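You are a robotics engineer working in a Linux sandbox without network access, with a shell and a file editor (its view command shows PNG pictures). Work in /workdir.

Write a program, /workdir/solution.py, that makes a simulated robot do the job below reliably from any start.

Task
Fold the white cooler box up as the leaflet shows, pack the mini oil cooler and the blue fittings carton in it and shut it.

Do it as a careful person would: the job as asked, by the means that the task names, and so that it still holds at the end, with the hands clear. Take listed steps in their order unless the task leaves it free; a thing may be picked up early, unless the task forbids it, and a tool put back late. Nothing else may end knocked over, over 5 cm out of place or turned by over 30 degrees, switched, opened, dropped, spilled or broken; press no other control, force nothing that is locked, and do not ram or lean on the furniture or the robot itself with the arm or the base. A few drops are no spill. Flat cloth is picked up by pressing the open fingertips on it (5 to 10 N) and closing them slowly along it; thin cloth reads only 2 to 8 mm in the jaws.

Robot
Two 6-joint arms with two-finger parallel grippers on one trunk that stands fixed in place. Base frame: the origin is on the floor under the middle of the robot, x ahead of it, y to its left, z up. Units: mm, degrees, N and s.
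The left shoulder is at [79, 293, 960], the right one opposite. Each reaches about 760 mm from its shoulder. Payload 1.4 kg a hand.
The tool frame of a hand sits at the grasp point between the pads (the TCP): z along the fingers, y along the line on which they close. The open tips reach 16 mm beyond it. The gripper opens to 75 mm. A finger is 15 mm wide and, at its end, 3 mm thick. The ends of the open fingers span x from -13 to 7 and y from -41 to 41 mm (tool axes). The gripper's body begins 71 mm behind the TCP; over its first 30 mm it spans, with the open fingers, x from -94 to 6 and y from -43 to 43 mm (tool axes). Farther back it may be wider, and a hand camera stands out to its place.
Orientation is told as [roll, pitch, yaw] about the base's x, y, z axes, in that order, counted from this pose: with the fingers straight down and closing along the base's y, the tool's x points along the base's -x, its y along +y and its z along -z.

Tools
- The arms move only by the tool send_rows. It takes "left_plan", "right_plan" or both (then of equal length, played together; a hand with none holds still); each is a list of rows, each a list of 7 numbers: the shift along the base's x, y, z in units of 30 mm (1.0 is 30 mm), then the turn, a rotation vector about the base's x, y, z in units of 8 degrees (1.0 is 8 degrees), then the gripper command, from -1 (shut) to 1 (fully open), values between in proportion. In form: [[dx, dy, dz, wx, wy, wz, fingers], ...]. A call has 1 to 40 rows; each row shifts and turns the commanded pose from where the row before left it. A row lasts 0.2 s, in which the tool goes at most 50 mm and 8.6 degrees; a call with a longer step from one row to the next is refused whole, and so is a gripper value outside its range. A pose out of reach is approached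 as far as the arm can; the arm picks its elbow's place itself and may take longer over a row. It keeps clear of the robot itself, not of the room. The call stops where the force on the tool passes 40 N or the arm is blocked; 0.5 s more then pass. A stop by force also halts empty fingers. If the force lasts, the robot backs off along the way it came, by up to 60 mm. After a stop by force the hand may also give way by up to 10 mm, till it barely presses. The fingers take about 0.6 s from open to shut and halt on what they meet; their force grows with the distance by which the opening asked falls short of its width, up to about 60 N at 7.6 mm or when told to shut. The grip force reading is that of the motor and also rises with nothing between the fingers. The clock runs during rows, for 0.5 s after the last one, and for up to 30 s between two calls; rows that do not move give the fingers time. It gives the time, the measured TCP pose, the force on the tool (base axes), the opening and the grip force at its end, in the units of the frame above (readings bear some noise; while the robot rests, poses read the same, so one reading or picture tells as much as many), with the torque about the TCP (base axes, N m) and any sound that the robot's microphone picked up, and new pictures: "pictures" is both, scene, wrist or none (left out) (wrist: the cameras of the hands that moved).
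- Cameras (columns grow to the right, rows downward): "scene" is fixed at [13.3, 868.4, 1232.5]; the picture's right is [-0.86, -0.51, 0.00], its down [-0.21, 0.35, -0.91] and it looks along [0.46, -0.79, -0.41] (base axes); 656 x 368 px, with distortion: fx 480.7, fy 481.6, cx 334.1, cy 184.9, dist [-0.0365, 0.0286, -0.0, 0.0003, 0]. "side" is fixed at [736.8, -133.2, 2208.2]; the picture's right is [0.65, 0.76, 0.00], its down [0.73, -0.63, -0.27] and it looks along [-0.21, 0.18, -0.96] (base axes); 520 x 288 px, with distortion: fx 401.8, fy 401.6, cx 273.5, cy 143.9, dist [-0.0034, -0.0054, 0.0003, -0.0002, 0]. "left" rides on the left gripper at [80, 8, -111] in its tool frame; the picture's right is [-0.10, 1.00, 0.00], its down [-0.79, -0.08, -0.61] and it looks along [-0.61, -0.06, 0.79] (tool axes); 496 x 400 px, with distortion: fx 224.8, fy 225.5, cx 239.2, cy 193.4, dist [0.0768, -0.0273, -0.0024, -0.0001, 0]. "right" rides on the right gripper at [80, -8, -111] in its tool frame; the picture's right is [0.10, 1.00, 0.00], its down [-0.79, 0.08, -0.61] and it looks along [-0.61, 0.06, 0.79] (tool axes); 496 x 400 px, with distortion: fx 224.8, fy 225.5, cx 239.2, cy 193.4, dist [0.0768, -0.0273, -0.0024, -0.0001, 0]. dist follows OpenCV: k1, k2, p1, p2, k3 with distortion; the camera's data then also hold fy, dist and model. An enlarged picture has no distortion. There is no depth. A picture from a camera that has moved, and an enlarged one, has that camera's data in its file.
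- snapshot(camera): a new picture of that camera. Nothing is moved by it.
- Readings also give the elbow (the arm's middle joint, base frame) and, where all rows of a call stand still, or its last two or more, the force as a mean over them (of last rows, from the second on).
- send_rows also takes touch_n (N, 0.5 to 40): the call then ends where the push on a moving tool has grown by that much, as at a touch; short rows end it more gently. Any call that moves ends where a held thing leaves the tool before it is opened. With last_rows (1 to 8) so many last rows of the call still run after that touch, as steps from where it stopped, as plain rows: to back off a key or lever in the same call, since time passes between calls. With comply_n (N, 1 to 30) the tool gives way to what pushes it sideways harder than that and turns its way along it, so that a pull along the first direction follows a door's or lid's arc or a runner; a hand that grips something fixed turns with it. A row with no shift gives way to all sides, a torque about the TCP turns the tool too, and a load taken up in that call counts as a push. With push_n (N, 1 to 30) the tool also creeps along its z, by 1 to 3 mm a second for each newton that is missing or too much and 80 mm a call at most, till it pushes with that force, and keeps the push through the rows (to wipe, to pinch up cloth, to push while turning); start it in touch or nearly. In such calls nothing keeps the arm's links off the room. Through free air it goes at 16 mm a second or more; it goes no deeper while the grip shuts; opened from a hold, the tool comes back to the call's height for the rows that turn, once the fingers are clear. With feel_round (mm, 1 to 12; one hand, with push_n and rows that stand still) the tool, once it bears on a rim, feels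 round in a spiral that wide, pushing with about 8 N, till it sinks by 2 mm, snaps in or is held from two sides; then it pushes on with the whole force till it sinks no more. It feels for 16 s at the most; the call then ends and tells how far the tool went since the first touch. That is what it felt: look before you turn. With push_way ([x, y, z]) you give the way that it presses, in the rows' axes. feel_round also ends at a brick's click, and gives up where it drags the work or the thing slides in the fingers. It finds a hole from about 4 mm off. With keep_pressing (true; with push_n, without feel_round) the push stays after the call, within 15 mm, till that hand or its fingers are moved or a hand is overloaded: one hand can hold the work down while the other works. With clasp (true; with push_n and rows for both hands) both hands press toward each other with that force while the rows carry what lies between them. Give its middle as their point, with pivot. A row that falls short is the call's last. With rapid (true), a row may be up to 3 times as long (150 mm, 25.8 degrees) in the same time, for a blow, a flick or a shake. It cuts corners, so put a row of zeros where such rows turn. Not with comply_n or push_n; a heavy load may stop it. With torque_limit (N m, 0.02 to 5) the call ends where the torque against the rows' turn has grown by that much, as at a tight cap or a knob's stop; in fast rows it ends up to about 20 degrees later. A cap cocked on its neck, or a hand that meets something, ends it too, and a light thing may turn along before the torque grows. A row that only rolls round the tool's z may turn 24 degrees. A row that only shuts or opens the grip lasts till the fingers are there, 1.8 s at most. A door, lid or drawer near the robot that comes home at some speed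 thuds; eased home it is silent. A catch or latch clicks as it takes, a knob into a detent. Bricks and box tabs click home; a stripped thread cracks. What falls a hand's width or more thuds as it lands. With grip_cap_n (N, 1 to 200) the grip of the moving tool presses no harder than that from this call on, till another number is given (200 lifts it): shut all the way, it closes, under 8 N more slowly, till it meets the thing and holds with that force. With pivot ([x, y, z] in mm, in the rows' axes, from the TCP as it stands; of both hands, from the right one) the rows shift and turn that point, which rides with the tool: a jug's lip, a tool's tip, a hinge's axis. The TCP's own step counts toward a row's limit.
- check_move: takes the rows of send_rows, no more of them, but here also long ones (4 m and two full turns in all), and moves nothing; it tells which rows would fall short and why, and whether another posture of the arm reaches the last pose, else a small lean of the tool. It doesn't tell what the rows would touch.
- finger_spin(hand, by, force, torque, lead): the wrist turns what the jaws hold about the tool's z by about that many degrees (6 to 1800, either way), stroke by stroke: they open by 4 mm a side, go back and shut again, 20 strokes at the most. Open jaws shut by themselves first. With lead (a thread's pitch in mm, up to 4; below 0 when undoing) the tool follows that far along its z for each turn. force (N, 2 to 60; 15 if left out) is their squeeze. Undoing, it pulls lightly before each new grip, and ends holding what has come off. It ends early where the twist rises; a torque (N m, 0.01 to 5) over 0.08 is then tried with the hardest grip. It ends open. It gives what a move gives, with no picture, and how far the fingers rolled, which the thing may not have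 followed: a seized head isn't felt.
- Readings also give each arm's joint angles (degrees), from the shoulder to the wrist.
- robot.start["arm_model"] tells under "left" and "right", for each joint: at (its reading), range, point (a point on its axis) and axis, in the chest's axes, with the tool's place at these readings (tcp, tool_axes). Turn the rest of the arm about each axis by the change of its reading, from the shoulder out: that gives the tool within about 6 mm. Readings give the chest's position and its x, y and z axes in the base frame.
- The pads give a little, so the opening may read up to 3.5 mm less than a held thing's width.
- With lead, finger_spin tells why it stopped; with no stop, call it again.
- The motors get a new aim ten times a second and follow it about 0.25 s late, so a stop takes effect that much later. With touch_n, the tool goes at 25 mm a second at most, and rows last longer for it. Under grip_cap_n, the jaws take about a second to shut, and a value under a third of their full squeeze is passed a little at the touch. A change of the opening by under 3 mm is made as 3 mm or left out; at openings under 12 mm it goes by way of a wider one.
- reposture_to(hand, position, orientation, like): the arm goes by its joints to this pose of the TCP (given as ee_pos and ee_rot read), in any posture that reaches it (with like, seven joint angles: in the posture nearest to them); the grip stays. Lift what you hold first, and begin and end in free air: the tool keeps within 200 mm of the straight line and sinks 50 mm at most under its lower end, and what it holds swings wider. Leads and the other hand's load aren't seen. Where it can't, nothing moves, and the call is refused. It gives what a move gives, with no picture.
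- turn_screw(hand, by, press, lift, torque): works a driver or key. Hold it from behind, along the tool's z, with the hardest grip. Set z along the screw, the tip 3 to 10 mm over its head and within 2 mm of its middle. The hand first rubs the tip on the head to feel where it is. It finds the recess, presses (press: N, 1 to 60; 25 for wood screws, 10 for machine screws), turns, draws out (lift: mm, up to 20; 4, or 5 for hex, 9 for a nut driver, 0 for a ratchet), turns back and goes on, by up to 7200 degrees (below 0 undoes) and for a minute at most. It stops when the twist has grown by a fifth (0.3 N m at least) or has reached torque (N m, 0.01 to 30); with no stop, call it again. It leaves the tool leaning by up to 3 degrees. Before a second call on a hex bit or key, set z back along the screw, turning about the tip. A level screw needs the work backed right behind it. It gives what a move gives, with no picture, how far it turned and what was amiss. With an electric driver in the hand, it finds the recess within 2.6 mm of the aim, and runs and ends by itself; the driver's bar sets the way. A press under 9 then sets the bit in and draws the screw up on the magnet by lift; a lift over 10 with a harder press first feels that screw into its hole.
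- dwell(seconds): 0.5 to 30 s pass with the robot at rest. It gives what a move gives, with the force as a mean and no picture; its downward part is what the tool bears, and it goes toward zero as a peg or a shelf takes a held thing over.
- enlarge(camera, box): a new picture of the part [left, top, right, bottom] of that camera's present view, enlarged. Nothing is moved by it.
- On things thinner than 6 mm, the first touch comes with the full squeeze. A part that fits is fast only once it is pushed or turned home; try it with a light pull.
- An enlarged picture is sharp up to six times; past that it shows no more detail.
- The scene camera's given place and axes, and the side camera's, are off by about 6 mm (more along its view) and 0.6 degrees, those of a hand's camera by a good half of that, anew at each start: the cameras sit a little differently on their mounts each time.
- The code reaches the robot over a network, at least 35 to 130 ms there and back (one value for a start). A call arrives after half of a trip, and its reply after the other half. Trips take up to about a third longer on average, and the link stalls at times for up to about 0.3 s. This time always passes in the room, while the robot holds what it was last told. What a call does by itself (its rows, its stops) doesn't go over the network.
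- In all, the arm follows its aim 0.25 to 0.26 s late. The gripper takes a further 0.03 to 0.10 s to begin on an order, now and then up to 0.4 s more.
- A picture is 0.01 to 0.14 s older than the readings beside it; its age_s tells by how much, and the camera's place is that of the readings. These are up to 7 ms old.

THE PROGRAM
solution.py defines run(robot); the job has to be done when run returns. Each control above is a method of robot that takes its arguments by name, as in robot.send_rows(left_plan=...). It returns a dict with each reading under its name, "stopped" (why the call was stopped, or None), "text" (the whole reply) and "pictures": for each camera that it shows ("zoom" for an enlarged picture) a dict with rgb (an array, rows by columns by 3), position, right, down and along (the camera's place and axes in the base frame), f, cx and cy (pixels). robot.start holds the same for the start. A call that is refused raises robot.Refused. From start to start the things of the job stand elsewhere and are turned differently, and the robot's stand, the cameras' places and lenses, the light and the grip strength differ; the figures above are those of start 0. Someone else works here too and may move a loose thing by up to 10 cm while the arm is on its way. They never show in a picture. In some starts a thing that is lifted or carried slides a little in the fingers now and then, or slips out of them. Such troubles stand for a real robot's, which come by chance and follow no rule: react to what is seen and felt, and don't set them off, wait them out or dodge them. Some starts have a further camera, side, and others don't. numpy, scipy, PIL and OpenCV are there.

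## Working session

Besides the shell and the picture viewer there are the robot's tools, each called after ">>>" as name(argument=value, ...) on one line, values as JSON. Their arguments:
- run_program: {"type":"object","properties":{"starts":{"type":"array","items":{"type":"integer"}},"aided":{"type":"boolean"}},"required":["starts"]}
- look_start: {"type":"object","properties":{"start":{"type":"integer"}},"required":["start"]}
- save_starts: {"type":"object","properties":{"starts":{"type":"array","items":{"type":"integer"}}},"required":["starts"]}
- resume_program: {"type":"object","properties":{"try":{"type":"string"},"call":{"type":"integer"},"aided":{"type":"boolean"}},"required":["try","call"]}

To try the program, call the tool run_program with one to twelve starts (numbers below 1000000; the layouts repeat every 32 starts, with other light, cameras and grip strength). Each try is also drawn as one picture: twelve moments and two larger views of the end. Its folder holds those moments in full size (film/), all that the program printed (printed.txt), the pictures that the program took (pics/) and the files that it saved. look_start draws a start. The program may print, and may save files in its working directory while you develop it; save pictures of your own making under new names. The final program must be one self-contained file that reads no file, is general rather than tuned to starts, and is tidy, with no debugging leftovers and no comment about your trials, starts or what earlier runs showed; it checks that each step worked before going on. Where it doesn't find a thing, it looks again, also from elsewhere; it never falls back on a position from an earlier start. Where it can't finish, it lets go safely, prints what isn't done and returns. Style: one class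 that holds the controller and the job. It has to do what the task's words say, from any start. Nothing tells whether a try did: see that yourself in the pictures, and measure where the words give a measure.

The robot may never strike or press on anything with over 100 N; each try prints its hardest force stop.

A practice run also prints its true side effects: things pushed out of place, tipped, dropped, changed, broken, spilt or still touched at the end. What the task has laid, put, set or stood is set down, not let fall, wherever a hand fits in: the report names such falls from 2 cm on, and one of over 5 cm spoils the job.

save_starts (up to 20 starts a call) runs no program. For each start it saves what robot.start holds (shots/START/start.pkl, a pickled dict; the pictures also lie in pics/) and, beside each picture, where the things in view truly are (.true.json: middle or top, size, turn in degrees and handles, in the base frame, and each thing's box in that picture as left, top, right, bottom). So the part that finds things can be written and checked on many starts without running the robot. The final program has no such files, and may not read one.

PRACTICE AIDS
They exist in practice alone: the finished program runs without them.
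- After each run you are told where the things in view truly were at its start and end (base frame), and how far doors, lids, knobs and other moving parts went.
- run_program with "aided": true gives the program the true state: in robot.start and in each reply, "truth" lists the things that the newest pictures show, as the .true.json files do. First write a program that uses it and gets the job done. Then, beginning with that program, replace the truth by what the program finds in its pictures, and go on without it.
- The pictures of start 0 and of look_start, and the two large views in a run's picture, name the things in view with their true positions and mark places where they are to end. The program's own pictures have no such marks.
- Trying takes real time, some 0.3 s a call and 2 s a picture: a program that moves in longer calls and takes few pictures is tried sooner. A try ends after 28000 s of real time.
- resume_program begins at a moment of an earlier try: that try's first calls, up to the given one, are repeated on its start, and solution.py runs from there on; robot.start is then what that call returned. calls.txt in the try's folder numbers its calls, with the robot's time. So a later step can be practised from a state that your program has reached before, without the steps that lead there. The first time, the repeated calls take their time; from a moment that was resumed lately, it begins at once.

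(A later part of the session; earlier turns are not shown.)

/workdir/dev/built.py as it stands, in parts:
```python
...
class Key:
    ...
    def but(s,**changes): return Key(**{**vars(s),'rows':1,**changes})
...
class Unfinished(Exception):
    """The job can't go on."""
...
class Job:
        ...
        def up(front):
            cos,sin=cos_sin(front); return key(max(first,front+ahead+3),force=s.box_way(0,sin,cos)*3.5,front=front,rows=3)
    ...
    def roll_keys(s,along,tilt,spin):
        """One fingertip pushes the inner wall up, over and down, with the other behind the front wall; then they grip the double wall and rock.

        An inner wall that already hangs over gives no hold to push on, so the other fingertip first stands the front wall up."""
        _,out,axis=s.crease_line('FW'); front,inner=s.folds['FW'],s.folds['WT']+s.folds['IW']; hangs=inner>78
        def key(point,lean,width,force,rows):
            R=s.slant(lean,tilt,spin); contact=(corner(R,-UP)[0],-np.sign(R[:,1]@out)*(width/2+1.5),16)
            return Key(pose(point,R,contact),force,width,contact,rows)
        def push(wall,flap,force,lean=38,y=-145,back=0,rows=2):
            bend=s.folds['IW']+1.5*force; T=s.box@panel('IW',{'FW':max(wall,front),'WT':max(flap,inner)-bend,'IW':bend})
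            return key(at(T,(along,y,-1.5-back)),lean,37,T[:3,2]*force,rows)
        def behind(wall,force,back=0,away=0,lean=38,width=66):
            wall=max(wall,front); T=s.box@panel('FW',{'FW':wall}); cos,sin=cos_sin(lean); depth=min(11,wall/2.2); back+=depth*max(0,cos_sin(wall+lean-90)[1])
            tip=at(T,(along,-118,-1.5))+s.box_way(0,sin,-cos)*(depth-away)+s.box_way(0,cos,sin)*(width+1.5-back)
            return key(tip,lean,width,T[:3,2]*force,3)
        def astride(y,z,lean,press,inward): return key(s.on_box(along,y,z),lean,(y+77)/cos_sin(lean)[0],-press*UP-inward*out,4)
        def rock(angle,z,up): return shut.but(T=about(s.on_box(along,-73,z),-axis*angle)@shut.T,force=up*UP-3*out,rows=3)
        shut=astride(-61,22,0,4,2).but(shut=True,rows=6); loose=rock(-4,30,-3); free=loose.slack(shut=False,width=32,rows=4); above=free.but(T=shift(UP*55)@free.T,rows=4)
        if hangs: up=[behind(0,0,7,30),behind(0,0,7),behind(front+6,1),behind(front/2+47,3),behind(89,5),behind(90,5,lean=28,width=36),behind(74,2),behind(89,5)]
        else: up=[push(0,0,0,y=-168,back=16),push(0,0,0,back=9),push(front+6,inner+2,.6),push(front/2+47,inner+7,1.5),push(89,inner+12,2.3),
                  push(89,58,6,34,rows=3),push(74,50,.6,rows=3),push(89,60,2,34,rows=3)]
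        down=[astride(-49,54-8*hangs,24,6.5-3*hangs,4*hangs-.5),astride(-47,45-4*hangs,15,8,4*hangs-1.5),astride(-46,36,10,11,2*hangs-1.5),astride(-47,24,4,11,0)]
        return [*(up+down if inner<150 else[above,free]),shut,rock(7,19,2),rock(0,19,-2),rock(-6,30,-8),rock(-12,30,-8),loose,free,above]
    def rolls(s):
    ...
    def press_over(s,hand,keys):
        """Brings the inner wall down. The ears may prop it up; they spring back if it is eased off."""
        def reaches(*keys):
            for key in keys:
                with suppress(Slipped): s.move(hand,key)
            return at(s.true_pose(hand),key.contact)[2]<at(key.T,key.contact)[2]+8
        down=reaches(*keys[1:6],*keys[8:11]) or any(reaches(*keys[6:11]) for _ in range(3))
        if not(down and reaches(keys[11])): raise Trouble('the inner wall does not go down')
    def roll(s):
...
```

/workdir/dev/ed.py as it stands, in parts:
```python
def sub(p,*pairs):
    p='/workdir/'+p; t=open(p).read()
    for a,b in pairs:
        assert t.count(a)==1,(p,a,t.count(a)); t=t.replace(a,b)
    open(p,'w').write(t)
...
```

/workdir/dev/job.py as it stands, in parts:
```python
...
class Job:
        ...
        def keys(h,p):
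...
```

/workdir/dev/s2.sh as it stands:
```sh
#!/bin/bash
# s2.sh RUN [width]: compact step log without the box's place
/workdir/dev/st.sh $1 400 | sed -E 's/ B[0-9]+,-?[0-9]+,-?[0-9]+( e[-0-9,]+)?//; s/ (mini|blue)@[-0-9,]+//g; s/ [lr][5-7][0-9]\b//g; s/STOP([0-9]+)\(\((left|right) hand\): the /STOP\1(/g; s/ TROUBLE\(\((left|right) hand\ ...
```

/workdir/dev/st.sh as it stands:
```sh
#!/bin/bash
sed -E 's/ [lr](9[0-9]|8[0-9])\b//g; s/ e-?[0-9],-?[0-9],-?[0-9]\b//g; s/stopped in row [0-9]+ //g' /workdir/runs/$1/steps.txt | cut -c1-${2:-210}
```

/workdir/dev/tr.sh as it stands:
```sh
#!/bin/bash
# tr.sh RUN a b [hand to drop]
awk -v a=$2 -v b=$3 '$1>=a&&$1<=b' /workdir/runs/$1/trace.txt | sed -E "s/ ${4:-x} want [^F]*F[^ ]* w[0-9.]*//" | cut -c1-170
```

```bash
cd /workdir; dev/tr.sh 086_start34 306 316 | cut -c1-200; echo; dev/tr.sh 086_start34 345 358 l | cut -c1-200; ls runs/086_start34/film | head -20; sed -n 20,50p dev/dv.py | cut -c1-260; grep -n "^SHAPE\|^HINGE" -A12 src/a_geo.py | cut -c1-220 | head -40
```

```text
306 t577 r want 20,-158,48 at 20,-158,49 F1,-0,-0 w36.8 |  B340,28,16 t0
307 t578 l want -0,30,2 at -5,34,-2 F0,-0,-14 w0.0 r want 20,-137,36 at 21,-138,39 F0,-1,-1 w36.8 |  B340,28,16 t0
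308 t579 l want -0,30,2 at -4,35,-3 F1,-0,-12 w0.0 r want 20,-125,49 at 17,-127,45 F-1,1,1 w36.8 | FW36 B340,28,16 t0
309 t580 l want -0,30,2 at -4,34,-2 F1,-0,-14 w0.0 r want 20,-97,68 at 18,-100,63 F-3,3,1 w36.8 | FW59 WT16 B340,28,16 t0
310 t581 l want -0,30,2 at -5,34,-3 F0,0,-13 w0.0 r want 20,-62,71 at 17,-62,67 F-2,2,0 w36.8 | LF90 FW90 WT20 IW6 RF90 B340,28,16 t0
311 t582 l want -0,30,2 at -4,33,-2 F1,-0,-14 w0.0 r want 20,-50,63 at 17,-53,60 F1,4,-7 w36.8 | WT39 IW13 B340,28,16 t0
312 t584 l want -0,30,2 at -3,34,-2 F1,3,-12 w0.0 r want 20,-49,54 at 17,-51,53 F1,1,-7 w31.2 | WT58 B340,28,16 t0
313 t585 l want -0,30,2 at -3,35,-2 F1,2,-10 w0.0 r want 20,-47,45 at 18,-51,45 F2,0,-6 w31.2 | LS89 WT80 B340,28,16 t0
314 t587 l want -0,30,2 at -3,34,-2 F0,3,-10 w0.0 r want 20,-46,36 at 18,-51,38 F2,-1,-11 w31.2 | LS90 WT98 IW17 RS90 B340,28,16 t0
315 t588 l want -0,30,2 at -4,35,-2 F1,3,-10 w0.0 r want 20,-47,24 at 17,-50,35 F0,0,-14 w30.9 | IW24 B340,28,16 t0
316 t590 r want 20,-49,111 at 23,-50,107 F-0,0,1 w42.9 | LF88 FW52 WT54 IW8 RF88 B340,28,16 t0

345 t676 r want -0,-96,90 at 0,-96,89 F1,-1,-0 w36.9 |  B340,28,16 t0
346 t677 r want -0,-99,66 at 1,-100,67 F0,-0,-1 w36.9 |  B340,28,16 t0
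347 t678 r want -0,-84,64 at 0,-86,63 F-0,1,-1 w36.9 | FW54 WT57 B340,28,16 t0
348 t679 r want -0,-65,63 at 0,-66,62 F-0,1,-0 w36.9 | FW68 WT65 B340,28,16 t0
349 t680 r want -0,-47,57 at 0,-50,53 F1,1,-2 w37.0 | LF89 FW81 WT77 IW11 B340,28,16 t0
350 t681 r want -0,-50,62 at -0,-50,52 F0,1,-1 w37.0 | WT80 B340,28,16 t0
351 t683 r want -0,-49,54 at 0,-54,45 F-1,1,-4 w31.3 | FW76 WT92 IW16 B340,28,16 t0
352 t684 r want -0,-47,45 at 1,-54,44 F1,0,-10 w31.3 |  B340,28,16 t0
353 t686 r want -0,-46,36 at 1,-53,42 F2,1,-14 w31.3 | WT89 IW21 B340,28,16 t0
354 t687 r want -0,-47,24 at 0,-52,42 F2,3,-18 w31.0 | LF91 WT88 IW23 RF91 B340,28,16 t0
355 t689 r want -0,-49,111 at 1,-54,112 F1,0,1 w42.4 | LF88 FW52 WT54 IW9 RF88 B340,28,16 t0
356 t692 |  B340,28,16 t0
357 t696 r want -84,-188,239 at -83,-191,240 F-1,-1,-1 w74.5 |  B340,28,16 t0
00_0s.png
01_43s.png
02_98s.png
03_167s.png
04_249s.png
05_352s.png
06_558s.png
07_772s.png
08_977s.png
09_1165s.png
10_1450s.png
11_1668s.png
        for t in r.get('truth',[]):
            n=t['name']
            if n in SIZE: s.tg[n]=np.r_[t['centre'],t['yaw'],t.get('tilt',0)]
            elif n=='white cooler box': T['']=t
            elif 'now' in t:
                k=SHORT.get(n.replace('white cooler box','').strip(' :,-()').replace("'s ",''))
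                if k: T[k]=t; s.tf[k]=t['now']
        if '' in T:
            c=T['']['centre']; s.tb=np.r_[c[:2],T['']['yaw']]; s.tilt=T[''].get('tilt',0); A=np.array([(0,0)]+[PV[n] for n in PV if n in T],float); B=np.array([c[:2]]+[T[n]['pivot'][:2] for n in PV if n in T],float)
            if len(A)>2:
                z=((B-B.mean(0))@[1,1j]*np.conj((A-A.mean(0))@[1,1j])).sum(); z/=abs(z); o=B.mean(0)@[1,1j]-z*(A.mean(0)@[1,1j]); s.tb=np.array([o.real,o.imag,np.degrees(np.angle(z))])
    def call(s,name,**k):
        r=super().call(name,**k); s.n+=1; s.truth(r)
        for key,text in r.items():
            if 'out of reach' in key: s.say('SHORT%d(%s)'%(s.n,text[:90]))
        if r.get('heard'): s.say('HEARD(%s)'%r['heard'])
        if r.get('stopped'): s.trace.append('%d STOPTEXT '%s.n+r['text'][:420].replace('\n',' | ')); s.say('STOP%d(%s)'%(s.n,r['stopped'][:50]))
        if name=='send_rows':
            for h in HANDS:
                if h+'_plan' in k: s.jl.append((s.n,h,ik(h,s.commanded[h]),s.joints_for(h,s.key[h].T),s.joints(h),s.lag[h].copy(),s.key[h].force,s.miss(h)))
            B=inv(lying(*s.tb)) if s.tb is not None else np.eye(4)
            s.trace.append('%d t%.0f '%(s.n,r['time'])+' '.join('%s want %s at %s F%s w%.1f'%(h[0],fmt(at(inv(s.box)@s.key[h].T,s.key[h].contact)),fmt(at(inv(s.box)@s.true_pose(h),s.key[h].contact)),fmt(-B[:3,:3]@r[h+'_wrist_force']),r[h+'_width']) for h in HA
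                +' | '+' '.join('%s%.0f'%kv for kv in s.tf.items() if abs(kv[1]-s.__dict__.setdefault('shown',{}).get(kv[0],0))>.9)+' B%s t%s'%(fmt(s.tb) if s.tb is not None else'',s.tilt)); s.shown=dict(s.tf)
        return r
    def say(s,t): s.line+=' '+t
    def flush(s):
        if s.line: print(s.line.strip()[:230],flush=True); s.trace.append('## '+s.line)
        s.line=''
    def fit(s,view,*search,**more):
        rec=dict(n=s.n,view=view,search=search,state=s.state.copy(),cov=s.covariance.copy(),card=dict(s.card),goods=dict(s.goods),tf=dict(s.tf),tb=s.tb,tg=dict(s.tg),last={k:v for k,v in s.last.items() if k not in('pictures','truth','arm_model')},mounts=s.moun
        ok=super().fit(view,*search,**more); met=s.align(view,s.state,s.unsure(),(2.5,))[2]; rec.update(view=None,name=view.name,camera=view.camera,after=s.state.copy(),ok=ok); s.views.append(rec)
197:HINGE={'RS':(None,(91.5,0),(1,0)),'LS':(None,(-91.5,0),(-1,0)),
198- 'RF':('RS',(115,-68.2),(0,-1)),'RB':('RS',(115,68.2),(0,1)),'LF':('LS',(-115,-68.2),(0,-1)),'LB':('LS',(-115,68.2),(0,1)),
199- 'FW':(None,(0,-71.6),(0,-1)),'WT':('FW',(0,-116.7),(0,-1)),'IW':('WT',(0,-123.5),(0,-1)),
200- 'BW':(None,(0,71.5),(0,1)),'LID':('BW',(0,116.5),(0,1)),'RW':('LID',(87.1,195),(1,0)),'LW':('LID',(-87.1,195),(-1,0)),'TK':('LID',(0,249.7),(0,1))}
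201-PANELS=[None,*HINGE]
202-def mirror(outline): return [(-x,y) for x,y in outline[::-1]]
203-def whole(half): return half+mirror(half)
204:SHAPE={None:whole([(91.5,-71.6),(91.5,71.5)]),'RS':[(91.5,-68.2),(136.5,-68.2),(136.5,68.2),(91.5,68.2)],
205- 'RF':[(95,-127),(124.4,-127),(134.4,-107),(134.4,-68.2),(95,-68.2)],'RB':[(95,68.2),(134.4,68.2),(134.4,101),(124.3,120.4),(95,120.4)],
206- 'FW':whole([(92.9,-116.7),(92.9,-71.6)]),'WT':whole([(88.4,-123.5),(88.4,-116.7)]),'IW':whole([(85.4,-166.6),(88.3,-123.5)]),
207- 'BW':whole([(92.9,71.5),(92.9,116.5)]),'LID':whole([(87.1,116.5),(87.1,249.7)]),'TK':whole([(81.5,249.7),(70,286)]),
208- 'RW':[(87.1,123.3),(94.4,124.7),(100.2,128.3),(109,137.3),(116.3,148.7),(123.8,163.5),(123.8,228.2),(87.1,243)]}
209:SHAPE.update({'L'+part:mirror(SHAPE['R'+part]) for part in'SFBW'})
210-TAB=[(35.3,-169.6),(65.5,-169.6),(68,-166.6),(33,-166.6)]
211-SLOT=[(31.7,-68),(69,-68),(69,-62.7),(31.7,-62.7)]
212-# Convex pieces as (panel, outline, whether its faces are white).
213-PIECES=[(n,SHAPE[n],True) for n in PANELS]+[('IW',TAB,True),('IW',mirror(TAB),True),(None,SLOT,False),(None,mirror(SLOT),False)]
214-MIDDLE=shift((0,55,0))
215-# Card springs back, so each flap is bent this far, pressed this hard and held so many seconds. The tuck flap is to stay sprung, which holds the lid shut.
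216-OVERBEND={'RS':150,'LS':150,'RW':160,'LW':160,'TK':98}
217-PRESS={'RS':26,'LS':26,'RW':19,'LW':19,'TK':3}
218-HOLD={'RS':25,'LS':25,'RW':8,'LW':8,'TK':1}
219-# The folds that stay once the tabs are home, those of the shut lid, and those in which each ends if that fails.
220-LOCKED={'FW':90,'WT':91,'IW':88,'RS':89,'LS':89,'RF':90,'LF':90}
221-ROLLED={**LOCKED,'WT':79,'IW':100}
```

```bash
cd /workdir; cat dev/e10.py; sed -n '/^def go/,$p' dev/dv.py | cut -c1-240
```

```text
from dv import *
class X(Dev):
    def __init__(s,robot,resume=None): super().__init__(robot,resume); s.did=set()
    def roll_keys(s,along,tilt,spin):
        keys=super().roll_keys(along,tilt,spin)
        if 'roll' not in s.did: keys[-5:-2]=[keys[-7].but(rows=2),keys[-7].but(rows=1),keys[-6].but(force=2*UP,rows=2)]
        return keys
    def roll(s):
        super().roll(); s.did.add('roll')
def go(robot,resume=None,cls=Dev,**options):
    if resume and isinstance(resume[-1],str):
        import glob
        resume=[(f.split('/')[-2],n) for r in resume for f in glob.glob('/workdir/runs/%s_*/snaps.pkl'%r) for n,v in pickle.load(open(f,'rb')).items() if abs(v['last']['time']-robot.start['time'])<.3 and norm(np.subtract(v['last']['right_ee
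    options['stop']=options.get('stop',999)+robot.start['time']
    s=cls(robot,resume); s.__dict__.update(options); out=sys.stdout; sys.stdout=open(os.devnull,'w')
    try: s.work(); s.say('DONE')
    except(Trouble,Unfinished) as e: s.say('UNFINISHED %r'%e)
    except Exception: s.say('CRASH'); s.trace.append('## '+traceback.format_exc())
    finally: last=s.line; s.save(); sys.stdout=out; print(last[-60:],'t%.0f real %.0f'%(s.last['time'],time.time()-s.t0))
```

```bash
cd /workdir; cp -r src /tmp/src_086; python3 - <<'E'
import sys; sys.path.insert(0,'dev')
from ed import *
sub('src/g_steps.py',
("""        An inner wall that already hangs over gives no hold to push on, so the other fingertip first stands the front wall up.\"\"\"""",
 """        Once the wall top is creased, the inner wall gives little hold to push on, so the other fingertip stands the front wall up.\"\"\""""),
("hangs=inner>78\n","creased,hangs=inner>48,inner>78\n"),
("""behind(front/2+47,3),behind(89,5),behind(90,5,lean=28,width=36),behind(74,2),behind(89,5)]
""","""behind(front/2+47,3),behind(89,5)]
"""),
("""push(89,inner+12,2.3),
                  push(89,58,6,34,rows=3),push(74,50,.6,rows=3),push(89,60,2,34,rows=3)]
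        down=[astride(-49,54-8*hangs,24,6.5-3*hangs,4*hangs-.5),astride(-47,45-4*hangs,15,8,4*hangs-1.5),astride(-46,36,10,11,2*hangs-1.5),astride(-47,24,4,11,0)]
""","""push(89,inner+12,2.3)]
        if creased:
            up+=[behind(wall,force,lean=28,width=36) for wall,force in((90,5),(74,2),(90,5))]
            down=[astride(-49,46,24,3.5,3.5),astride(-47,41,15,8,2.5),astride(-46,36,10,11,.5),astride(-47,24,4,11,0)]
        else:
            up+=[push(89,58,6,34,rows=3),push(74,50,.6,rows=3),push(89,60,2,34,rows=3)]
            down=[astride(-49,54,24,6.5,-.5),astride(-47,45,15,8,-1.5),astride(-46,36,10,11,-1.5),astride(-47,24,4,11,0)]
"""),
("""        if not(down and reaches(keys[11])): raise""","""        if not(down and any(reaches(keys[11].but(force=keys[11].force*times,rows=4)) for times in HARDER)): raise"""))
sub('src/a_geo.py',("# The folds that stay once","HARDER=(1,1.6,2.2)\n# The folds that stay once"))
E
python3 dev/build.py; grep -n "class Key" -A14 src/a_geo.py | cut -c1-200
cat > dev/e10.py <<'E'
from dv import *
import built
class X(Dev):
    def roll(s):
        built.HARDER=(1,1.6,2.2) if s.__dict__.get('did') else(1,)
        s.did=1; super().roll()
    def stow(s,name): raise Unfinished('enough')
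E
printf "import sys; sys.path.insert(0,'/workdir/dev')\nfrom e10 import *\ndef run(robot): go(robot,resume=['086'],cls=X,stop=330,rescue=False)\n" > solution.py; python3 -c "
import pickle; print(sorted(pickle.load(open('/workdir/runs/086_start34/snaps.pkl','rb'))))"; sed -n 1,19p dev/dv.py | cut -c1-250; sed -n 56,100p dev/dv.py | cut -c1-200
```

```text
150:class Key:
151-    """A wanted tool pose with an opening, and the force and moment that its contact point is to exert (if firm, in full)."""
152-    def __init__(s,T,force=ZERO,width=0,contact=TIP,rows=1,moment=ZERO,shut=False,firm=False):
153-        s.T,s.width,s.rows,s.shut,s.firm=T,width,rows,shut,firm; s.force,s.contact,s.moment=np.array([force,contact,moment],float)
154-    def but(s,**changes): return Key(**{**vars(s),'rows':1,**changes})
155-    def slack(s,**changes): return s.but(force=ZERO,moment=ZERO,**changes)
156-    def towards(s,goal,t):
157-        mixed={n:getattr(s,n)*(1-t)+getattr(goal,n)*t for n in('force','width','contact','moment')}
158-        return Key(blend(s.T,goal.T,t),shut=goal.shut,**mixed)
159-def pressing(point,R,force=ZERO,**more):
160-    """A key that has the lowest corner of the shut fingertips at a point."""
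161-    contact=corner(R,-UP); return Key(pose(point,R,contact),force,0,contact,**more)
162-def touch_down(key): return [key.slack(T=shift(UP*14)@key.T),key.but(force=-1.5*UP,rows=4),key.but(rows=3)]
163-def bearable(hand,key,press):
164-    """The downward force, up to the one wanted, that the soft joints give within their travel."""
"""dev subclass of the built Job: logging, comparison with the truth, resume"""
import sys,pickle,copy,time,os,traceback
import built
from built import *
np.set_printoptions(precision=1,suppress=True,linewidth=200)
SHORT={'left side':'LS','right side':'RS','left front ear':'LF','right front ear':'RF','left back ear':'LB','right back ear':'RB','front wall':'FW','wall top':'WT','inner wall':'IW','back wall':'BW','lid':'LID','left lid wing':'LW','right lid wing':'
PV={'LS':(-91.5,0),'RS':(91.5,0),'FW':(0,-71.6),'BW':(0,71.5)}
SKIP=('jl','robot','views','snaps','trace','skip','rescue','stop','t0')
def fmt(v): return ','.join('%.0f'%x for x in v)
class Dev(Job):
    friction=False; rescue=True; skip=0; stop=999
    def __init__(s,robot,resume=None):
        s.views=[]; s.jl=[]; s.snaps={}; s.trace=[]; s.t0=time.time()
        if resume:
            s.__dict__.update(pickle.load(open('/workdir/runs/%s/snaps.pkl'%resume[0],'rb'))[resume[1]]); s.robot=robot; s.__dict__.setdefault('trail',dict.fromkeys(HANDS,FRICTION)); s.__dict__.setdefault('outcomes',[]); s.__dict__.setdefault('seated
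            return
        s.n=0; s.tf={}; s.tb=None; s.tg={}; s.line=''; s.index=0; s.depth=0; s.tilt=0; super().__init__(robot); s.truth(robot.start)
    def truth(s,r):
        T={}
        except Short: s.say('GOTOSHORT'); raise
    def allows(s,hand,keys):
        ok=super().allows(hand,keys)
        if not ok: s.say('NOTALLOWED')
        return ok
    def decide(s,views,outcomes): super().decide(views,outcomes); s.say('DECIDE(%s)'%fmt([s.folds[n] for n in outcomes[0]]))
    def slide(s,goal): super().slide(goal); s.say('slid to %s'%fmt(planar(goal)))
    def let_go(s): s.say('TROUBLE(%s)'%str(sys.exc_info()[1])[:40]); super().let_go()
    def compare(s):
        if s.tb is None: return
        e=s.state[BOX]-s.tb; e[2]=(e[2]+180)%360-180; was=s.__dict__.get('told',{}); s.told=dict(s.tf); bad={}
        s.say('B%s e%s'%(fmt(s.tb),fmt(e)))
        for n,a in s.tf.items():
            d=s.folds[n]-a
            if abs(a-was.get(n,0))>3 or abs(d)>5: s.say('%s%.0f%+.0f%s'%(n,a,d,'?'*(n in s.unsure())))
            if abs(d)>7 or n in s.unsure(): bad[n]=a
        if s.rescue and(bad or norm(e[:2])>30):
            st=s.state.copy(); s.say('RESCUE')
            if norm(e[:2])>30: st[BOX]=s.tb; s.doubt(BOX,(10,10,3))
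            for n,a in bad.items(): st[FOLD[n]]=a; s.covariance[FOLD[n]]=s.covariance[:,FOLD[n]]=0; s.doubt(FOLD[n],2)
            s.believe(st)
    def spot(s,name,views,radius):
        ok=super().spot(name,views,radius)
        if ok and name in s.tg:
            g=s.tg[name]; e=planar(inv(lying(g[0],g[1],g[3]))@lying(*s.tb)@inv(s.box)@s.goods[name]); e[2]=(e[2]+90)%180-90; s.say('%s@%s e%s'%(name[:4],fmt(g),fmt(e)))
        elif not ok: s.say('%s!%d'%(name[:4],radius))
        return ok
    def fit_fingers(s,hand): ok=super().fit_fingers(hand); s.say('ff%s%d'%(hand[0],ok)); return ok
    def snap(s):
        s.snaps[s.n]=copy.deepcopy({k:v for k,v in s.__dict__.items() if k not in SKIP}); s.snaps[s.n]['last'].pop('pictures',None); s.say('[%d t%.0f]'%(s.n,s.last['time']))
    def review(s):
        try: super().review()
        except Unfinished:
            s.say('LOST')
            if not s.rescue: raise
            for n in s.missing: g=s.tg[n]; s.goods[n]=lying(g[0],g[1],g[3],g[2]-13)
            s.missing=set()
        s.compare(); s.snap(); s.flush()
        if s.last['time']>s.stop: raise Unfinished('stop')
    def top(s,f,*a,**k):
        if s.depth==0:
            s.index+=1
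            if s.index<s.skip: return
        s.depth+=1
        try: f(*a,**k)Traceback (most recent call last):
  File "<string>", line 2, in <module>
    import pickle; print(sorted(pickle.load(open('/workdir/runs/086_start34/snaps.pkl','rb'))))
                                ~~~~~~~~~~~^^^^^^^^^^^^^^^^^^^^^^^^^^^^^^^^^^^^^^^^^^^^^^^^^^
ModuleNotFoundError: No module named 'built'
```

```bash
cd /workdir; sed -n 15p dev/dv.py | cut -c200-700; sed -n '/def top/,/^def go/p' dev/dv.py | cut -c1-200 | head -22
```

```text
fault('outcomes',[]); s.__dict__.setdefault('seated',0); s.__dict__.setdefault('barred',{}); s.friction=False; s.skip=s.index; s.index=0; s.depth=0; s.line=''
    def top(s,f,*a,**k):
        if s.depth==0:
            s.index+=1
            if s.index<s.skip: return
        s.depth+=1
        try: f(*a,**k)
        finally: s.depth-=1
    def survey(s):
        def f(): Job.survey(s); s.probe(); s.say('edges %s'%fmt(s.edges)); s.compare(); s.index+=1; s.snap(); s.index-=1; s.flush()
        s.top(f)
    def probe(s):
        if not s.friction: return
        out=[]
        def goq(Q,n=2):
            P={}
            for h,q in Q.items():
                T=fk(h,q); was=s.commanded[h]; s.commanded[h]=T; P[h+'_plan']=[(np.r_[(T[:3,3]-was[:3,3])/30/n,rotvec(T[:3,:3]@was[:3,:3].T)/8/n,1]).tolist()]*n
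            s.call('send_rows',**P)
        for x,y,lean in((330,200,5),(480,160,30)):
            P={h:np.array([x,SIDE[h]*y,850.]) for h in HANDS}; s.goto({h:Key(pose(P[h],leaning(h,P[h],lean)),width=75) for h in HANDS}); Q={h:ik(h,s.commanded[h]) for h in HANDS}; w=np.array([1,1,-1,1
            for a in(3,0,None,-3,0,None,.3,.6,.3,0,-.3,-.6,-.9,-1.2,-1.5):
                if a is None: s.call('dwell',seconds=2)
```

>>> resume_program(try="086_start34", call=294, aided=true)

```text
start 34: the program crashed; ended at 502 s after 0 calls; force stops 0; side effects: none; picture: runs/087_start34/film.png
truly, at the start (base frame, mm): white cooler box middle [399.0, 226.0, 741.0], turned -40.0 degrees; mini oil cooler middle [420.0, -91.0, 753.0], turned 22.0 degrees; white cooler box inside top [400.0, 227.0, 743.0], turned -40.0 degrees; blue fittings carton middle [328.0, 9.0, 753.0], turned 11.0 degrees; white cooler box left side middle [312.0, 300.0, 741.0], turned to 0.0 degrees (shut 90.0, open 0.0); white cooler box left front ear middle [249.0, 226.0, 741.0], turned to -0.0 degrees (shut 90.0, open 0.0); white cooler box left back ear middle [372.0, 371.0, 741.0], turned to 0.0 degrees (shut 90.0, open 0.0); white cooler box front wall middle [337.0, 154.0, 741.0], turned to -0.0 degrees (shut 90.0, open 0.0); white cooler box back wall middle [460.0, 297.0, 741.0], turned to -0.0 degrees (shut 90.0, open 0.0); white cooler box wall top middle [321.0, 134.0, 741.0], turned to -0.0 degrees (shut 90.0, open 0.0); white cooler box inner wall middle [304.0, 115.0, 741.0], turned to 0.0 degrees (shut 90.0, open 0.0); white cooler box left lid wing middle [440.0, 435.0, 741.0], turned to 0.0 degrees (shut 90.0, open 0.0); white cooler box lid middle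 [517.0, 365.0, 741.0], turned to 0.0 degrees (shut 90.0, open 0.0); white cooler box right side middle [485.0, 152.0, 741.0], turned to 0.0 degrees (shut 90.0, open 0.0); white cooler box right front ear middle [423.0, 78.0, 741.0], turned to -0.0 degrees (shut 90.0, open 0.0); white cooler box right back ear middle [546.0, 223.0, 741.0], turned to 0.0 degrees (shut 90.0, open 0.0)
truly, at the end (base frame, mm): white cooler box middle [339.0, 25.0, 742.0], turned 16.0 degrees; mini oil cooler middle [592.0, -170.0, 753.0], turned -1.0 degrees; white cooler box inside top [339.0, 27.0, 743.0], turned 16.0 degrees; blue fittings carton middle [434.0, -181.0, 753.0], turned -1.0 degrees; white cooler box inner wall middle [379.0, -115.0, 742.0], turned to -0.0 degrees (shut 90.0, open 0.0); white cooler box wall top middle [372.0, -90.0, 742.0], turned to 0.2 degrees (shut 90.0, open 0.0); white cooler box front wall middle [365.0, -65.0, 742.0], turned to 0.0 degrees (shut 90.0, open 0.0); white cooler box left front ear middle [297.0, -59.0, 764.0], turned to 87.7 degrees (shut 90.0, open 0.0); white cooler box right front ear middle [420.0, -25.0, 765.0], turned to 85.0 degrees (shut 90.0, open 0.0); white cooler box left side middle [251.0, 0.0, 764.0], turned to 89.2 degrees (shut 90.0, open 0.0); white cooler box right side middle [428.0, 50.0, 764.0], turned to 88.0 degrees (shut 90.0, open 0.0); white cooler box right lid wing middle [389.0, 233.0, 742.0], turned to 0.2 degrees (shut 90.0, open 0.0); white cooler box lid flap middle [267.0, 283.0, 742.0], turned to 0.3 degrees (shut 90.0, open 0.0); white cooler box left back ear middle [257.0, 74.0, 764.0], turned to 87.9 degrees (shut 90.0, open 0.0); white cooler box lid middle [290.0, 202.0, 742.0], turned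 to 0.1 degrees (shut 90.0, open 0.0); white cooler box right back ear middle [385.0, 110.0, 765.0], turned to 87.1 degrees (shut 90.0, open 0.0)
truly, parts that move: white cooler box left side turns from 90 (shut) to 0 (open) degrees: 0 at the start, 0 to 148.7 on the way, 89.2 at the end; white cooler box left front ear turns from 90 (shut) to 0 (open) degrees: -0 at the start, -29.7 to 151.9 on the way, 87.7 at the end; white cooler box left back ear turns from 90 (shut) to 0 (open) degrees: 0 at the start, -30.4 to 152.2 on the way, 87.9 at the end; white cooler box front wall turns from 90 (shut) to 0 (open) degrees: -0 at the start, -0.1 to 0.8 on the way, 0 at the end; white cooler box back wall turns from 90 (shut) to 0 (open) degrees: -0 at the start, -0.5 to 1.2 on the way, -0.1 at the end; white cooler box wall top turns from 90 (shut) to 0 (open) degrees: -0 at the start, -0 to 0.2 on the way, 0.2 at the end; white cooler box inner wall turns from 90 (shut) to 0 (open) degrees: 0 at the start, 0 to 0 on the way, -0 at the end; white cooler box left lid wing turns from 90 (shut) to 0 (open) degrees: 0 at the start, -0.1 to 0.3 on the way, 0.3 at the end
Traceback (most recent call last):
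  File "solution.py", line 3, in run
    def run(robot): go(robot,resume=['086'],cls=X,stop=330,rescue=False)
                    ~~^^^^^^^^^^^^^^^^^^^^^^^^^^^^^^^^^^^^^^^^^^^^^^^^^^
  File "/workdir/dev/dv.py", line 132, in go
    resume=[(f.split('/')[-2],n) for r in resume for f in glob.glob('/workdir/runs/%s_*/snaps.pkl'%r) for n,v in pickle.load(open(f,'rb')).items() if abs(v['last']['time']-robot.start['time'])<.3 and norm(np.subtract(v['last']['right_ee_pos'],robot.start['right_ee_pos']))<2][-1]
           ~~~~~~~~~~~~~~~~~~~~~~~~~~~~~~~~~~~~~~~~~~~~~~~~~~~~~~~~~~~~~~~~~~~~~~~~~~~~~~~~~~~~~~~~~~~~~~~~~~~~~~~~~~~~~~~~~~~~~~~~~~~~~~~~~~~~~~~~~~~~~~~~~~~~~~~~~~~~~~~~~~~~~~~~~~~~~~~~~~~~~~~~~~~~~~~~~~~~~~~~~~~~~~~~~~~~~~~~~~~~~~~~~~~~~~~~~~~~~~~~~~~~~~~~~~~~~~~~~~~~~~~~^^^^
IndexError: list index out of range
```

```bash
cd /workdir; grep -n -E " 55[5-9]\.| 56[0-6]\." runs/086_start34/calls.txt | cut -c1-140
```

```text
323:323 555.9 s send_rows
324:324 558.0 s send_rows
325:325 558.1 s snapshot
326:326 558.3 s snapshot
327:327 565.5 s send_rows
328:328 565.6 s snapshot
329:329 565.9 s snapshot
```

```bash
cd /workdir/dev; python3 -c "
import pickle,built
S=pickle.load(open('/workdir/runs/086_start34/snaps.pkl','rb'))
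for n in (274,294,334): print(n,S[n]['last']['time'],S[n]['last']['right_ee_pos'])"; sed -n 320,327p ../runs/086_start34/calls.txt
```

```text
274 516.6 [356.3, -124.1, 829.7]
294 558.0 [355.6, -132.7, 847.1]
334 643.2 [370.1, -299.4, 983.4]
320 545.0 s send_rows
321 549.1 s send_rows
322 552.7 s dwell
323 555.9 s send_rows
324 558.0 s send_rows
325 558.1 s snapshot
326 558.3 s snapshot
327 565.5 s send_rows
```

>>> resume_program(try="086_start34", call=324, aided=true)

```text
start 34: the program ran to its end; ended at 740 s after 88 calls; force stops 0; side effects: none; picture: runs/088_start34/film.png
truly, at the start (base frame, mm): white cooler box middle [399.0, 226.0, 741.0], turned -40.0 degrees; mini oil cooler middle [420.0, -91.0, 753.0], turned 22.0 degrees; white cooler box inside top [400.0, 227.0, 743.0], turned -40.0 degrees; blue fittings carton middle [328.0, 9.0, 753.0], turned 11.0 degrees; white cooler box left side middle [312.0, 300.0, 741.0], turned to 0.0 degrees (shut 90.0, open 0.0); white cooler box left front ear middle [249.0, 226.0, 741.0], turned to -0.0 degrees (shut 90.0, open 0.0); white cooler box left back ear middle [372.0, 371.0, 741.0], turned to 0.0 degrees (shut 90.0, open 0.0); white cooler box front wall middle [337.0, 154.0, 741.0], turned to -0.0 degrees (shut 90.0, open 0.0); white cooler box back wall middle [460.0, 297.0, 741.0], turned to -0.0 degrees (shut 90.0, open 0.0); white cooler box wall top middle [321.0, 134.0, 741.0], turned to -0.0 degrees (shut 90.0, open 0.0); white cooler box inner wall middle [304.0, 115.0, 741.0], turned to 0.0 degrees (shut 90.0, open 0.0); white cooler box left lid wing middle [440.0, 435.0, 741.0], turned to 0.0 degrees (shut 90.0, open 0.0); white cooler box lid middle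 [517.0, 365.0, 741.0], turned to 0.0 degrees (shut 90.0, open 0.0); white cooler box right side middle [485.0, 152.0, 741.0], turned to 0.0 degrees (shut 90.0, open 0.0); white cooler box right front ear middle [423.0, 78.0, 741.0], turned to -0.0 degrees (shut 90.0, open 0.0); white cooler box right back ear middle [546.0, 223.0, 741.0], turned to 0.0 degrees (shut 90.0, open 0.0)
truly, at the end (base frame, mm): white cooler box middle [340.0, 28.0, 741.0], turned 16.0 degrees; mini oil cooler middle [592.0, -170.0, 753.0], turned -1.0 degrees; white cooler box inside top [340.0, 30.0, 743.0], turned 16.0 degrees; blue fittings carton middle [434.0, -181.0, 753.0], turned -1.0 degrees; white cooler box wall top middle [359.0, -38.0, 786.0], turned to 94.0 degrees (shut 90.0, open 0.0); white cooler box inner wall middle [358.0, -34.0, 764.0], turned to 85.1 degrees (shut 90.0, open 0.0); white cooler box front wall middle [360.0, -41.0, 764.0], turned to 89.4 degrees (shut 90.0, open 0.0); white cooler box left front ear middle [299.0, -55.0, 764.0], turned to 89.6 degrees (shut 90.0, open 0.0); white cooler box left side middle [252.0, 3.0, 764.0], turned to 89.8 degrees (shut 90.0, open 0.0); white cooler box right side middle [428.0, 53.0, 764.0], turned to 90.4 degrees (shut 90.0, open 0.0); white cooler box left back ear middle [257.0, 76.0, 764.0], turned to 87.6 degrees (shut 90.0, open 0.0); white cooler box right back ear middle [384.0, 113.0, 764.0], turned to 86.9 degrees (shut 90.0, open 0.0); white cooler box back wall middle [314.0, 119.0, 742.0], turned to 0.1 degrees (shut 90.0, open 0.0); white cooler box lid middle [289.0, 204.0, 742.0], turned to -0.1 degrees (shut 90.0, open 0.0); white cooler box left lid wing middle [189.0, 178.0, 742.0], turned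 to 0.2 degrees (shut 90.0, open 0.0); white cooler box right lid wing middle [388.0, 236.0, 742.0], turned to 0.2 degrees (shut 90.0, open 0.0)
truly, parts that move: white cooler box left side turns from 90 (shut) to 0 (open) degrees: 0 at the start, 0 to 90.3 on the way, 89.8 at the end; white cooler box left front ear turns from 90 (shut) to 0 (open) degrees: -0 at the start, -0 to 90.2 on the way, 89.6 at the end; white cooler box left back ear turns from 90 (shut) to 0 (open) degrees: 0 at the start, 0 to 87.9 on the way, 87.6 at the end; white cooler box front wall turns from 90 (shut) to 0 (open) degrees: -0 at the start, -0.3 to 90.6 on the way, 89.4 at the end; white cooler box back wall turns from 90 (shut) to 0 (open) degrees: -0 at the start, -0.1 to 1.3 on the way, 0.1 at the end; white cooler box wall top turns from 90 (shut) to 0 (open) degrees: -0 at the start, -0 to 98.4 on the way, 94 at the end; white cooler box inner wall turns from 90 (shut) to 0 (open) degrees: 0 at the start, 0 to 106.3 on the way, 85.1 at the end; white cooler box left lid wing turns from 90 (shut) to 0 (open) degrees: 0 at the start, 0 to 0.2 on the way, 0.2 at the end
 UNFINISHED Unfinished('enough') t740 real 333
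```

```bash
cd /workdir; dev/s2.sh 088_start34 260; dev/tr.sh 088_start34 308 380 l | grep "r want" | cut -c1-150 | awk 'NR<=12 || NR>=21' | head -42
```

```text
 >355,75,-50 >365,150,-90 roll:R(20,0,-1) TROUBLE(the inner wall does not go down) DECIDE(49,36,32) r0! r47! FW49+0 WT53-12 IW12+13 [335 t655]
 roll:R(0,0,-1) l49 HEARD(click, click) DECIDE(89,79,100) FW90-0 WT77+3 IW102-2 [367 t718]
 seat:L(0,0,-1) WT94-3 IW85+3 [376 t740]
 UNFINISHED Unfinished('enough')
308 t583 r want 20,-137,37 at 22,-139,37 F2,-0,-1 w36.8 |  B340,28,16 t0
309 t584 r want 20,-125,49 at 20,-125,49 F-2,2,0 w36.8 | FW38 B340,28,16 t0
310 t585 r want 20,-97,68 at 20,-99,66 F-2,2,1 w36.8 | FW60 WT16 B340,28,16 t0
311 t586 r want 20,-62,71 at 19,-64,69 F-1,3,0 w36.8 | LF89 FW87 WT20 IW7 RF89 B340,28,16 t0
312 t587 r want 20,-50,63 at 19,-53,63 F0,3,-6 w36.8 | FW91 WT36 IW13 B340,28,16 t0
313 t589 r want 20,-49,54 at 19,-52,57 F1,1,-8 w31.3 | WT48 B340,28,16 t0
314 t590 r want 20,-47,45 at 20,-52,43 F2,0,-6 w31.3 | LS89 FW87 WT89 RS89 B340,28,16 t0
315 t592 r want 20,-46,36 at 20,-51,38 F2,-1,-10 w31.3 | LS90 WT98 IW18 RS90 B340,28,16 t0
316 t593 r want 20,-47,24 at 19,-49,33 F2,1,-11 w31.0 | IW30 B340,28,16 t0
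317 t596 r want 20,-49,111 at 22,-50,112 F-0,-1,1 w43.2 | LS89 LF88 FW49 WT53 IW12 RF88 B340,28,16 t0
319 t603 r want -81,-187,239 at -79,-187,239 F-0,0,0 w75.0 |  B340,28,16 t0
324 t631 r want -84,-188,239 at -85,-189,239 F-2,0,-1 w75.0 |  B340,28,16 t0
348 t692 r want -0,-85,63 at -2,-87,63 F0,1,-1 w37.0 | FW51 WT56 B340,28,16 t0
349 t693 r want -0,-66,62 at -3,-67,63 F0,1,-2 w37.0 | FW66 WT62 B340,28,16 t0
350 t694 r want -0,-47,56 at -3,-50,53 F1,1,-2 w37.0 | FW79 WT75 IW15 B340,28,16 t0
351 t695 r want -0,-39,52 at -2,-37,53 F1,4,2 w37.4 | LF90 FW90 WT69 RF90 B340,28,16 t0
352 t696 r want 0,-49,46 at -2,-42,48 F-1,1,-0 w31.8 | WT76 IW16 B340,28,16 t0
353 t698 r want 0,-47,41 at -2,-44,37 F1,1,-5 w31.6 | WT93 IW20 B340,28,16 t0
354 t699 r want 0,-46,36 at -1,-46,31 F3,-0,-8 w31.8 | WT98 IW28 B340,28,16 t0
355 t701 r want 0,-47,24 at 0,-45,18 F1,-1,-6 w31.8 | IW44 B340,28,16 t0
356 t703 r want 0,-61,22 at -0,-53,18 F-1,3,-0 w19.5 | FW89 WT97 IW61 B340,28,16 t0
357 t705 r want -0,-61,22 at -0,-56,21 F3,4,1 w11.2 | FW90 WT71 IW103 B340,28,16 t1
358 t706 r want -0,-62,21 at -0,-57,17 F4,6,-5 w9.2 | FW91 BW0 WT74 IW106 B340,28,16 t0
359 t708 r want 0,-63,20 at 1,-58,18 F4,8,-6 w10.7 | BW1 WT79 IW101 B340,28,17 t1
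360 t709 r want -0,-62,21 at 0,-57,17 F-2,2,-1 w9.0 | BW0 WT77 IW104 B340,28,16 t0
361 t711 r want -0,-62,76 at -1,-61,79 F1,-0,1 w32.5 | FW90 IW102 B340,28,16 t0
362 t714 r want -0,-62,109 at -1,-60,109 F-0,-1,-0 w32.5 |  B340,28,16 t0
363 t718 r want -84,-188,239 at -87,-188,238 F-1,-0,0 w74.7 |  B340,28,16 t0
368 t733 r want -80,-348,158 at -80,-347,160 F-1,0,-0 w74.7 |  B340,28,16 t0
```

```bash
cd /workdir; cat > dev/e10.py <<'E'
from dv import *
class X(Dev):
    def stow(s,name): raise Unfinished('enough')
E
```

```text
(no output)
```

>>> resume_program(try="086_start34", call=324, aided=true)

```text
start 34: the program ran to its end; ended at 650 s after 63 calls; force stops 0; side effects: none; picture: runs/089_start34/film.png
truly, at the start (base frame, mm): white cooler box middle [399.0, 226.0, 741.0], turned -40.0 degrees; mini oil cooler middle [420.0, -91.0, 753.0], turned 22.0 degrees; white cooler box inside top [400.0, 227.0, 743.0], turned -40.0 degrees; blue fittings carton middle [328.0, 9.0, 753.0], turned 11.0 degrees; white cooler box left side middle [312.0, 300.0, 741.0], turned to 0.0 degrees (shut 90.0, open 0.0); white cooler box left front ear middle [249.0, 226.0, 741.0], turned to -0.0 degrees (shut 90.0, open 0.0); white cooler box left back ear middle [372.0, 371.0, 741.0], turned to 0.0 degrees (shut 90.0, open 0.0); white cooler box front wall middle [337.0, 154.0, 741.0], turned to -0.0 degrees (shut 90.0, open 0.0); white cooler box back wall middle [460.0, 297.0, 741.0], turned to -0.0 degrees (shut 90.0, open 0.0); white cooler box wall top middle [321.0, 134.0, 741.0], turned to -0.0 degrees (shut 90.0, open 0.0); white cooler box inner wall middle [304.0, 115.0, 741.0], turned to 0.0 degrees (shut 90.0, open 0.0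); white cooler box left lid wing middle [440.0, 435.0, 741.0], turned to 0.0 degrees (shut 90.0, open 0.0); white cooler box lid middle [517.0, 365.0, 741.0], turned to 0.0 degrees (shut 90.0, open 0.0); white cooler box right side middle [485.0, 152.0, 741.0], turned to 0.0 degrees (shut 90.0, open 0.0); white cooler box right front ear middle [423.0, 78.0, 741.0], turned to -0.0 degrees (shut 90.0, open 0.0); white cooler box right back ear middle [546.0, 223.0, 741.0], turned to 0.0 degrees (shut 90.0, open 0.0)
truly, at the end (base frame, mm): white cooler box middle [339.0, 28.0, 742.0], turned 15.0 degrees; mini oil cooler middle [592.0, -170.0, 753.0], turned -1.0 degrees; white cooler box inside top [338.0, 30.0, 743.0], turned 15.0 degrees; blue fittings carton middle [434.0, -181.0, 753.0], turned -1.0 degrees; white cooler box wall top middle [356.0, -38.0, 786.0], turned to 90.8 degrees (shut 90.0, open 0.0); white cooler box inner wall middle [355.0, -34.0, 764.0], turned to 88.3 degrees (shut 90.0, open 0.0); white cooler box front wall middle [357.0, -41.0, 764.0], turned to 89.4 degrees (shut 90.0, open 0.0); white cooler box left front ear middle [296.0, -54.0, 764.0], turned to 89.6 degrees (shut 90.0, open 0.0); white cooler box right side middle [427.0, 52.0, 764.0], turned to 90.2 degrees (shut 90.0, open 0.0); white cooler box left side middle [250.0, 4.0, 764.0], turned to 90.0 degrees (shut 90.0, open 0.0); white cooler box left back ear middle [257.0, 78.0, 764.0], turned to 87.6 degrees (shut 90.0, open 0.0); white cooler box right back ear middle [384.0, 112.0, 764.0], turned to 87.0 degrees (shut 90.0, open 0.0); white cooler box back wall middle [314.0, 119.0, 742.0], turned to -0.0 degrees (shut 90.0, open 0.0); white cooler box right lid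 wing middle [390.0, 235.0, 742.0], turned to 0.2 degrees (shut 90.0, open 0.0); white cooler box lid flap middle [269.0, 287.0, 742.0], turned to 0.2 degrees (shut 90.0, open 0.0); white cooler box lid middle [291.0, 205.0, 742.0], turned to -0.1 degrees (shut 90.0, open 0.0)
truly, parts that move: white cooler box left side turns from 90 (shut) to 0 (open) degrees: 0 at the start, 0 to 90.1 on the way, 90 at the end; white cooler box left front ear turns from 90 (shut) to 0 (open) degrees: -0 at the start, -0 to 90.3 on the way, 89.6 at the end; white cooler box left back ear turns from 90 (shut) to 0 (open) degrees: 0 at the start, 0 to 87.6 on the way, 87.6 at the end; white cooler box front wall turns from 90 (shut) to 0 (open) degrees: -0 at the start, -0 to 90.7 on the way, 89.4 at the end; white cooler box back wall turns from 90 (shut) to 0 (open) degrees: -0 at the start, -0.3 to 3.9 on the way, -0 at the end; white cooler box wall top turns from 90 (shut) to 0 (open) degrees: -0 at the start, -0 to 98.9 on the way, 90.8 at the end; white cooler box inner wall turns from 90 (shut) to 0 (open) degrees: 0 at the start, 0 to 107.1 on the way, 88.3 at the end; white cooler box left lid wing turns from 90 (shut) to 0 (open) degrees: 0 at the start, 0 to 0.2 on the way, 0.2 at the end
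 UNFINISHED Unfinished('enough') t650 real 157
```

```bash
cd /workdir; dev/s2.sh 089_start34 260; dev/tr.sh 089_start34 313 330 l | grep "r want" | cut -c1-150 | head -14
```

```text
 >355,75,-50 >365,150,-90 roll:R(20,0,-1) DECIDE(89,79,100) FW90-0 WT77+2 IW102-2 [325 t608]
 seat:L(0,0,-1) [338 t634]
 seat:R(0,0,-1) HEARD(click, click) WT91+0 IW88-0 [351 t650]
 UNFINISHED Unfinished('enough')
313 t590 r want 20,-47,24 at 20,-47,0 F-1,-2,-7 w31.3 | WT98 IW58 B340,28,16 t0
314 t593 r want 20,-61,22 at 19,-51,4 F0,3,2 w23.6 | FW89 WT93 IW67 B340,28,16 t1
315 t595 r want 20,-61,22 at 17,-58,5 F3,2,6 w8.7 | FW90 WT74 IW107 B339,27,15 t1
316 t596 r want 20,-62,21 at 18,-58,4 F2,5,-0 w8.8 |  B339,27,15 t1
317 t597 r want 20,-63,20 at 19,-57,9 F5,7,-3 w9.3 | BW4 B340,27,15 t4
318 t599 r want 20,-62,21 at 18,-56,3 F-3,0,2 w8.7 | BW0 B339,28,15 t0
319 t601 r want 20,-62,76 at 18,-62,72 F0,1,0 w31.6 | FW90 WT77 IW102 B339,28,15 t0
320 t603 r want 20,-62,109 at 19,-62,103 F-1,-0,1 w31.6 |  B339,28,15 t0
321 t608 r want -81,-187,239 at -78,-189,235 F-3,0,-0 w74.7 |  B339,28,15 t0
326 t623 r want -71,-350,158 at -69,-350,159 F0,-0,-0 w74.7 |  B339,28,15 t0
```

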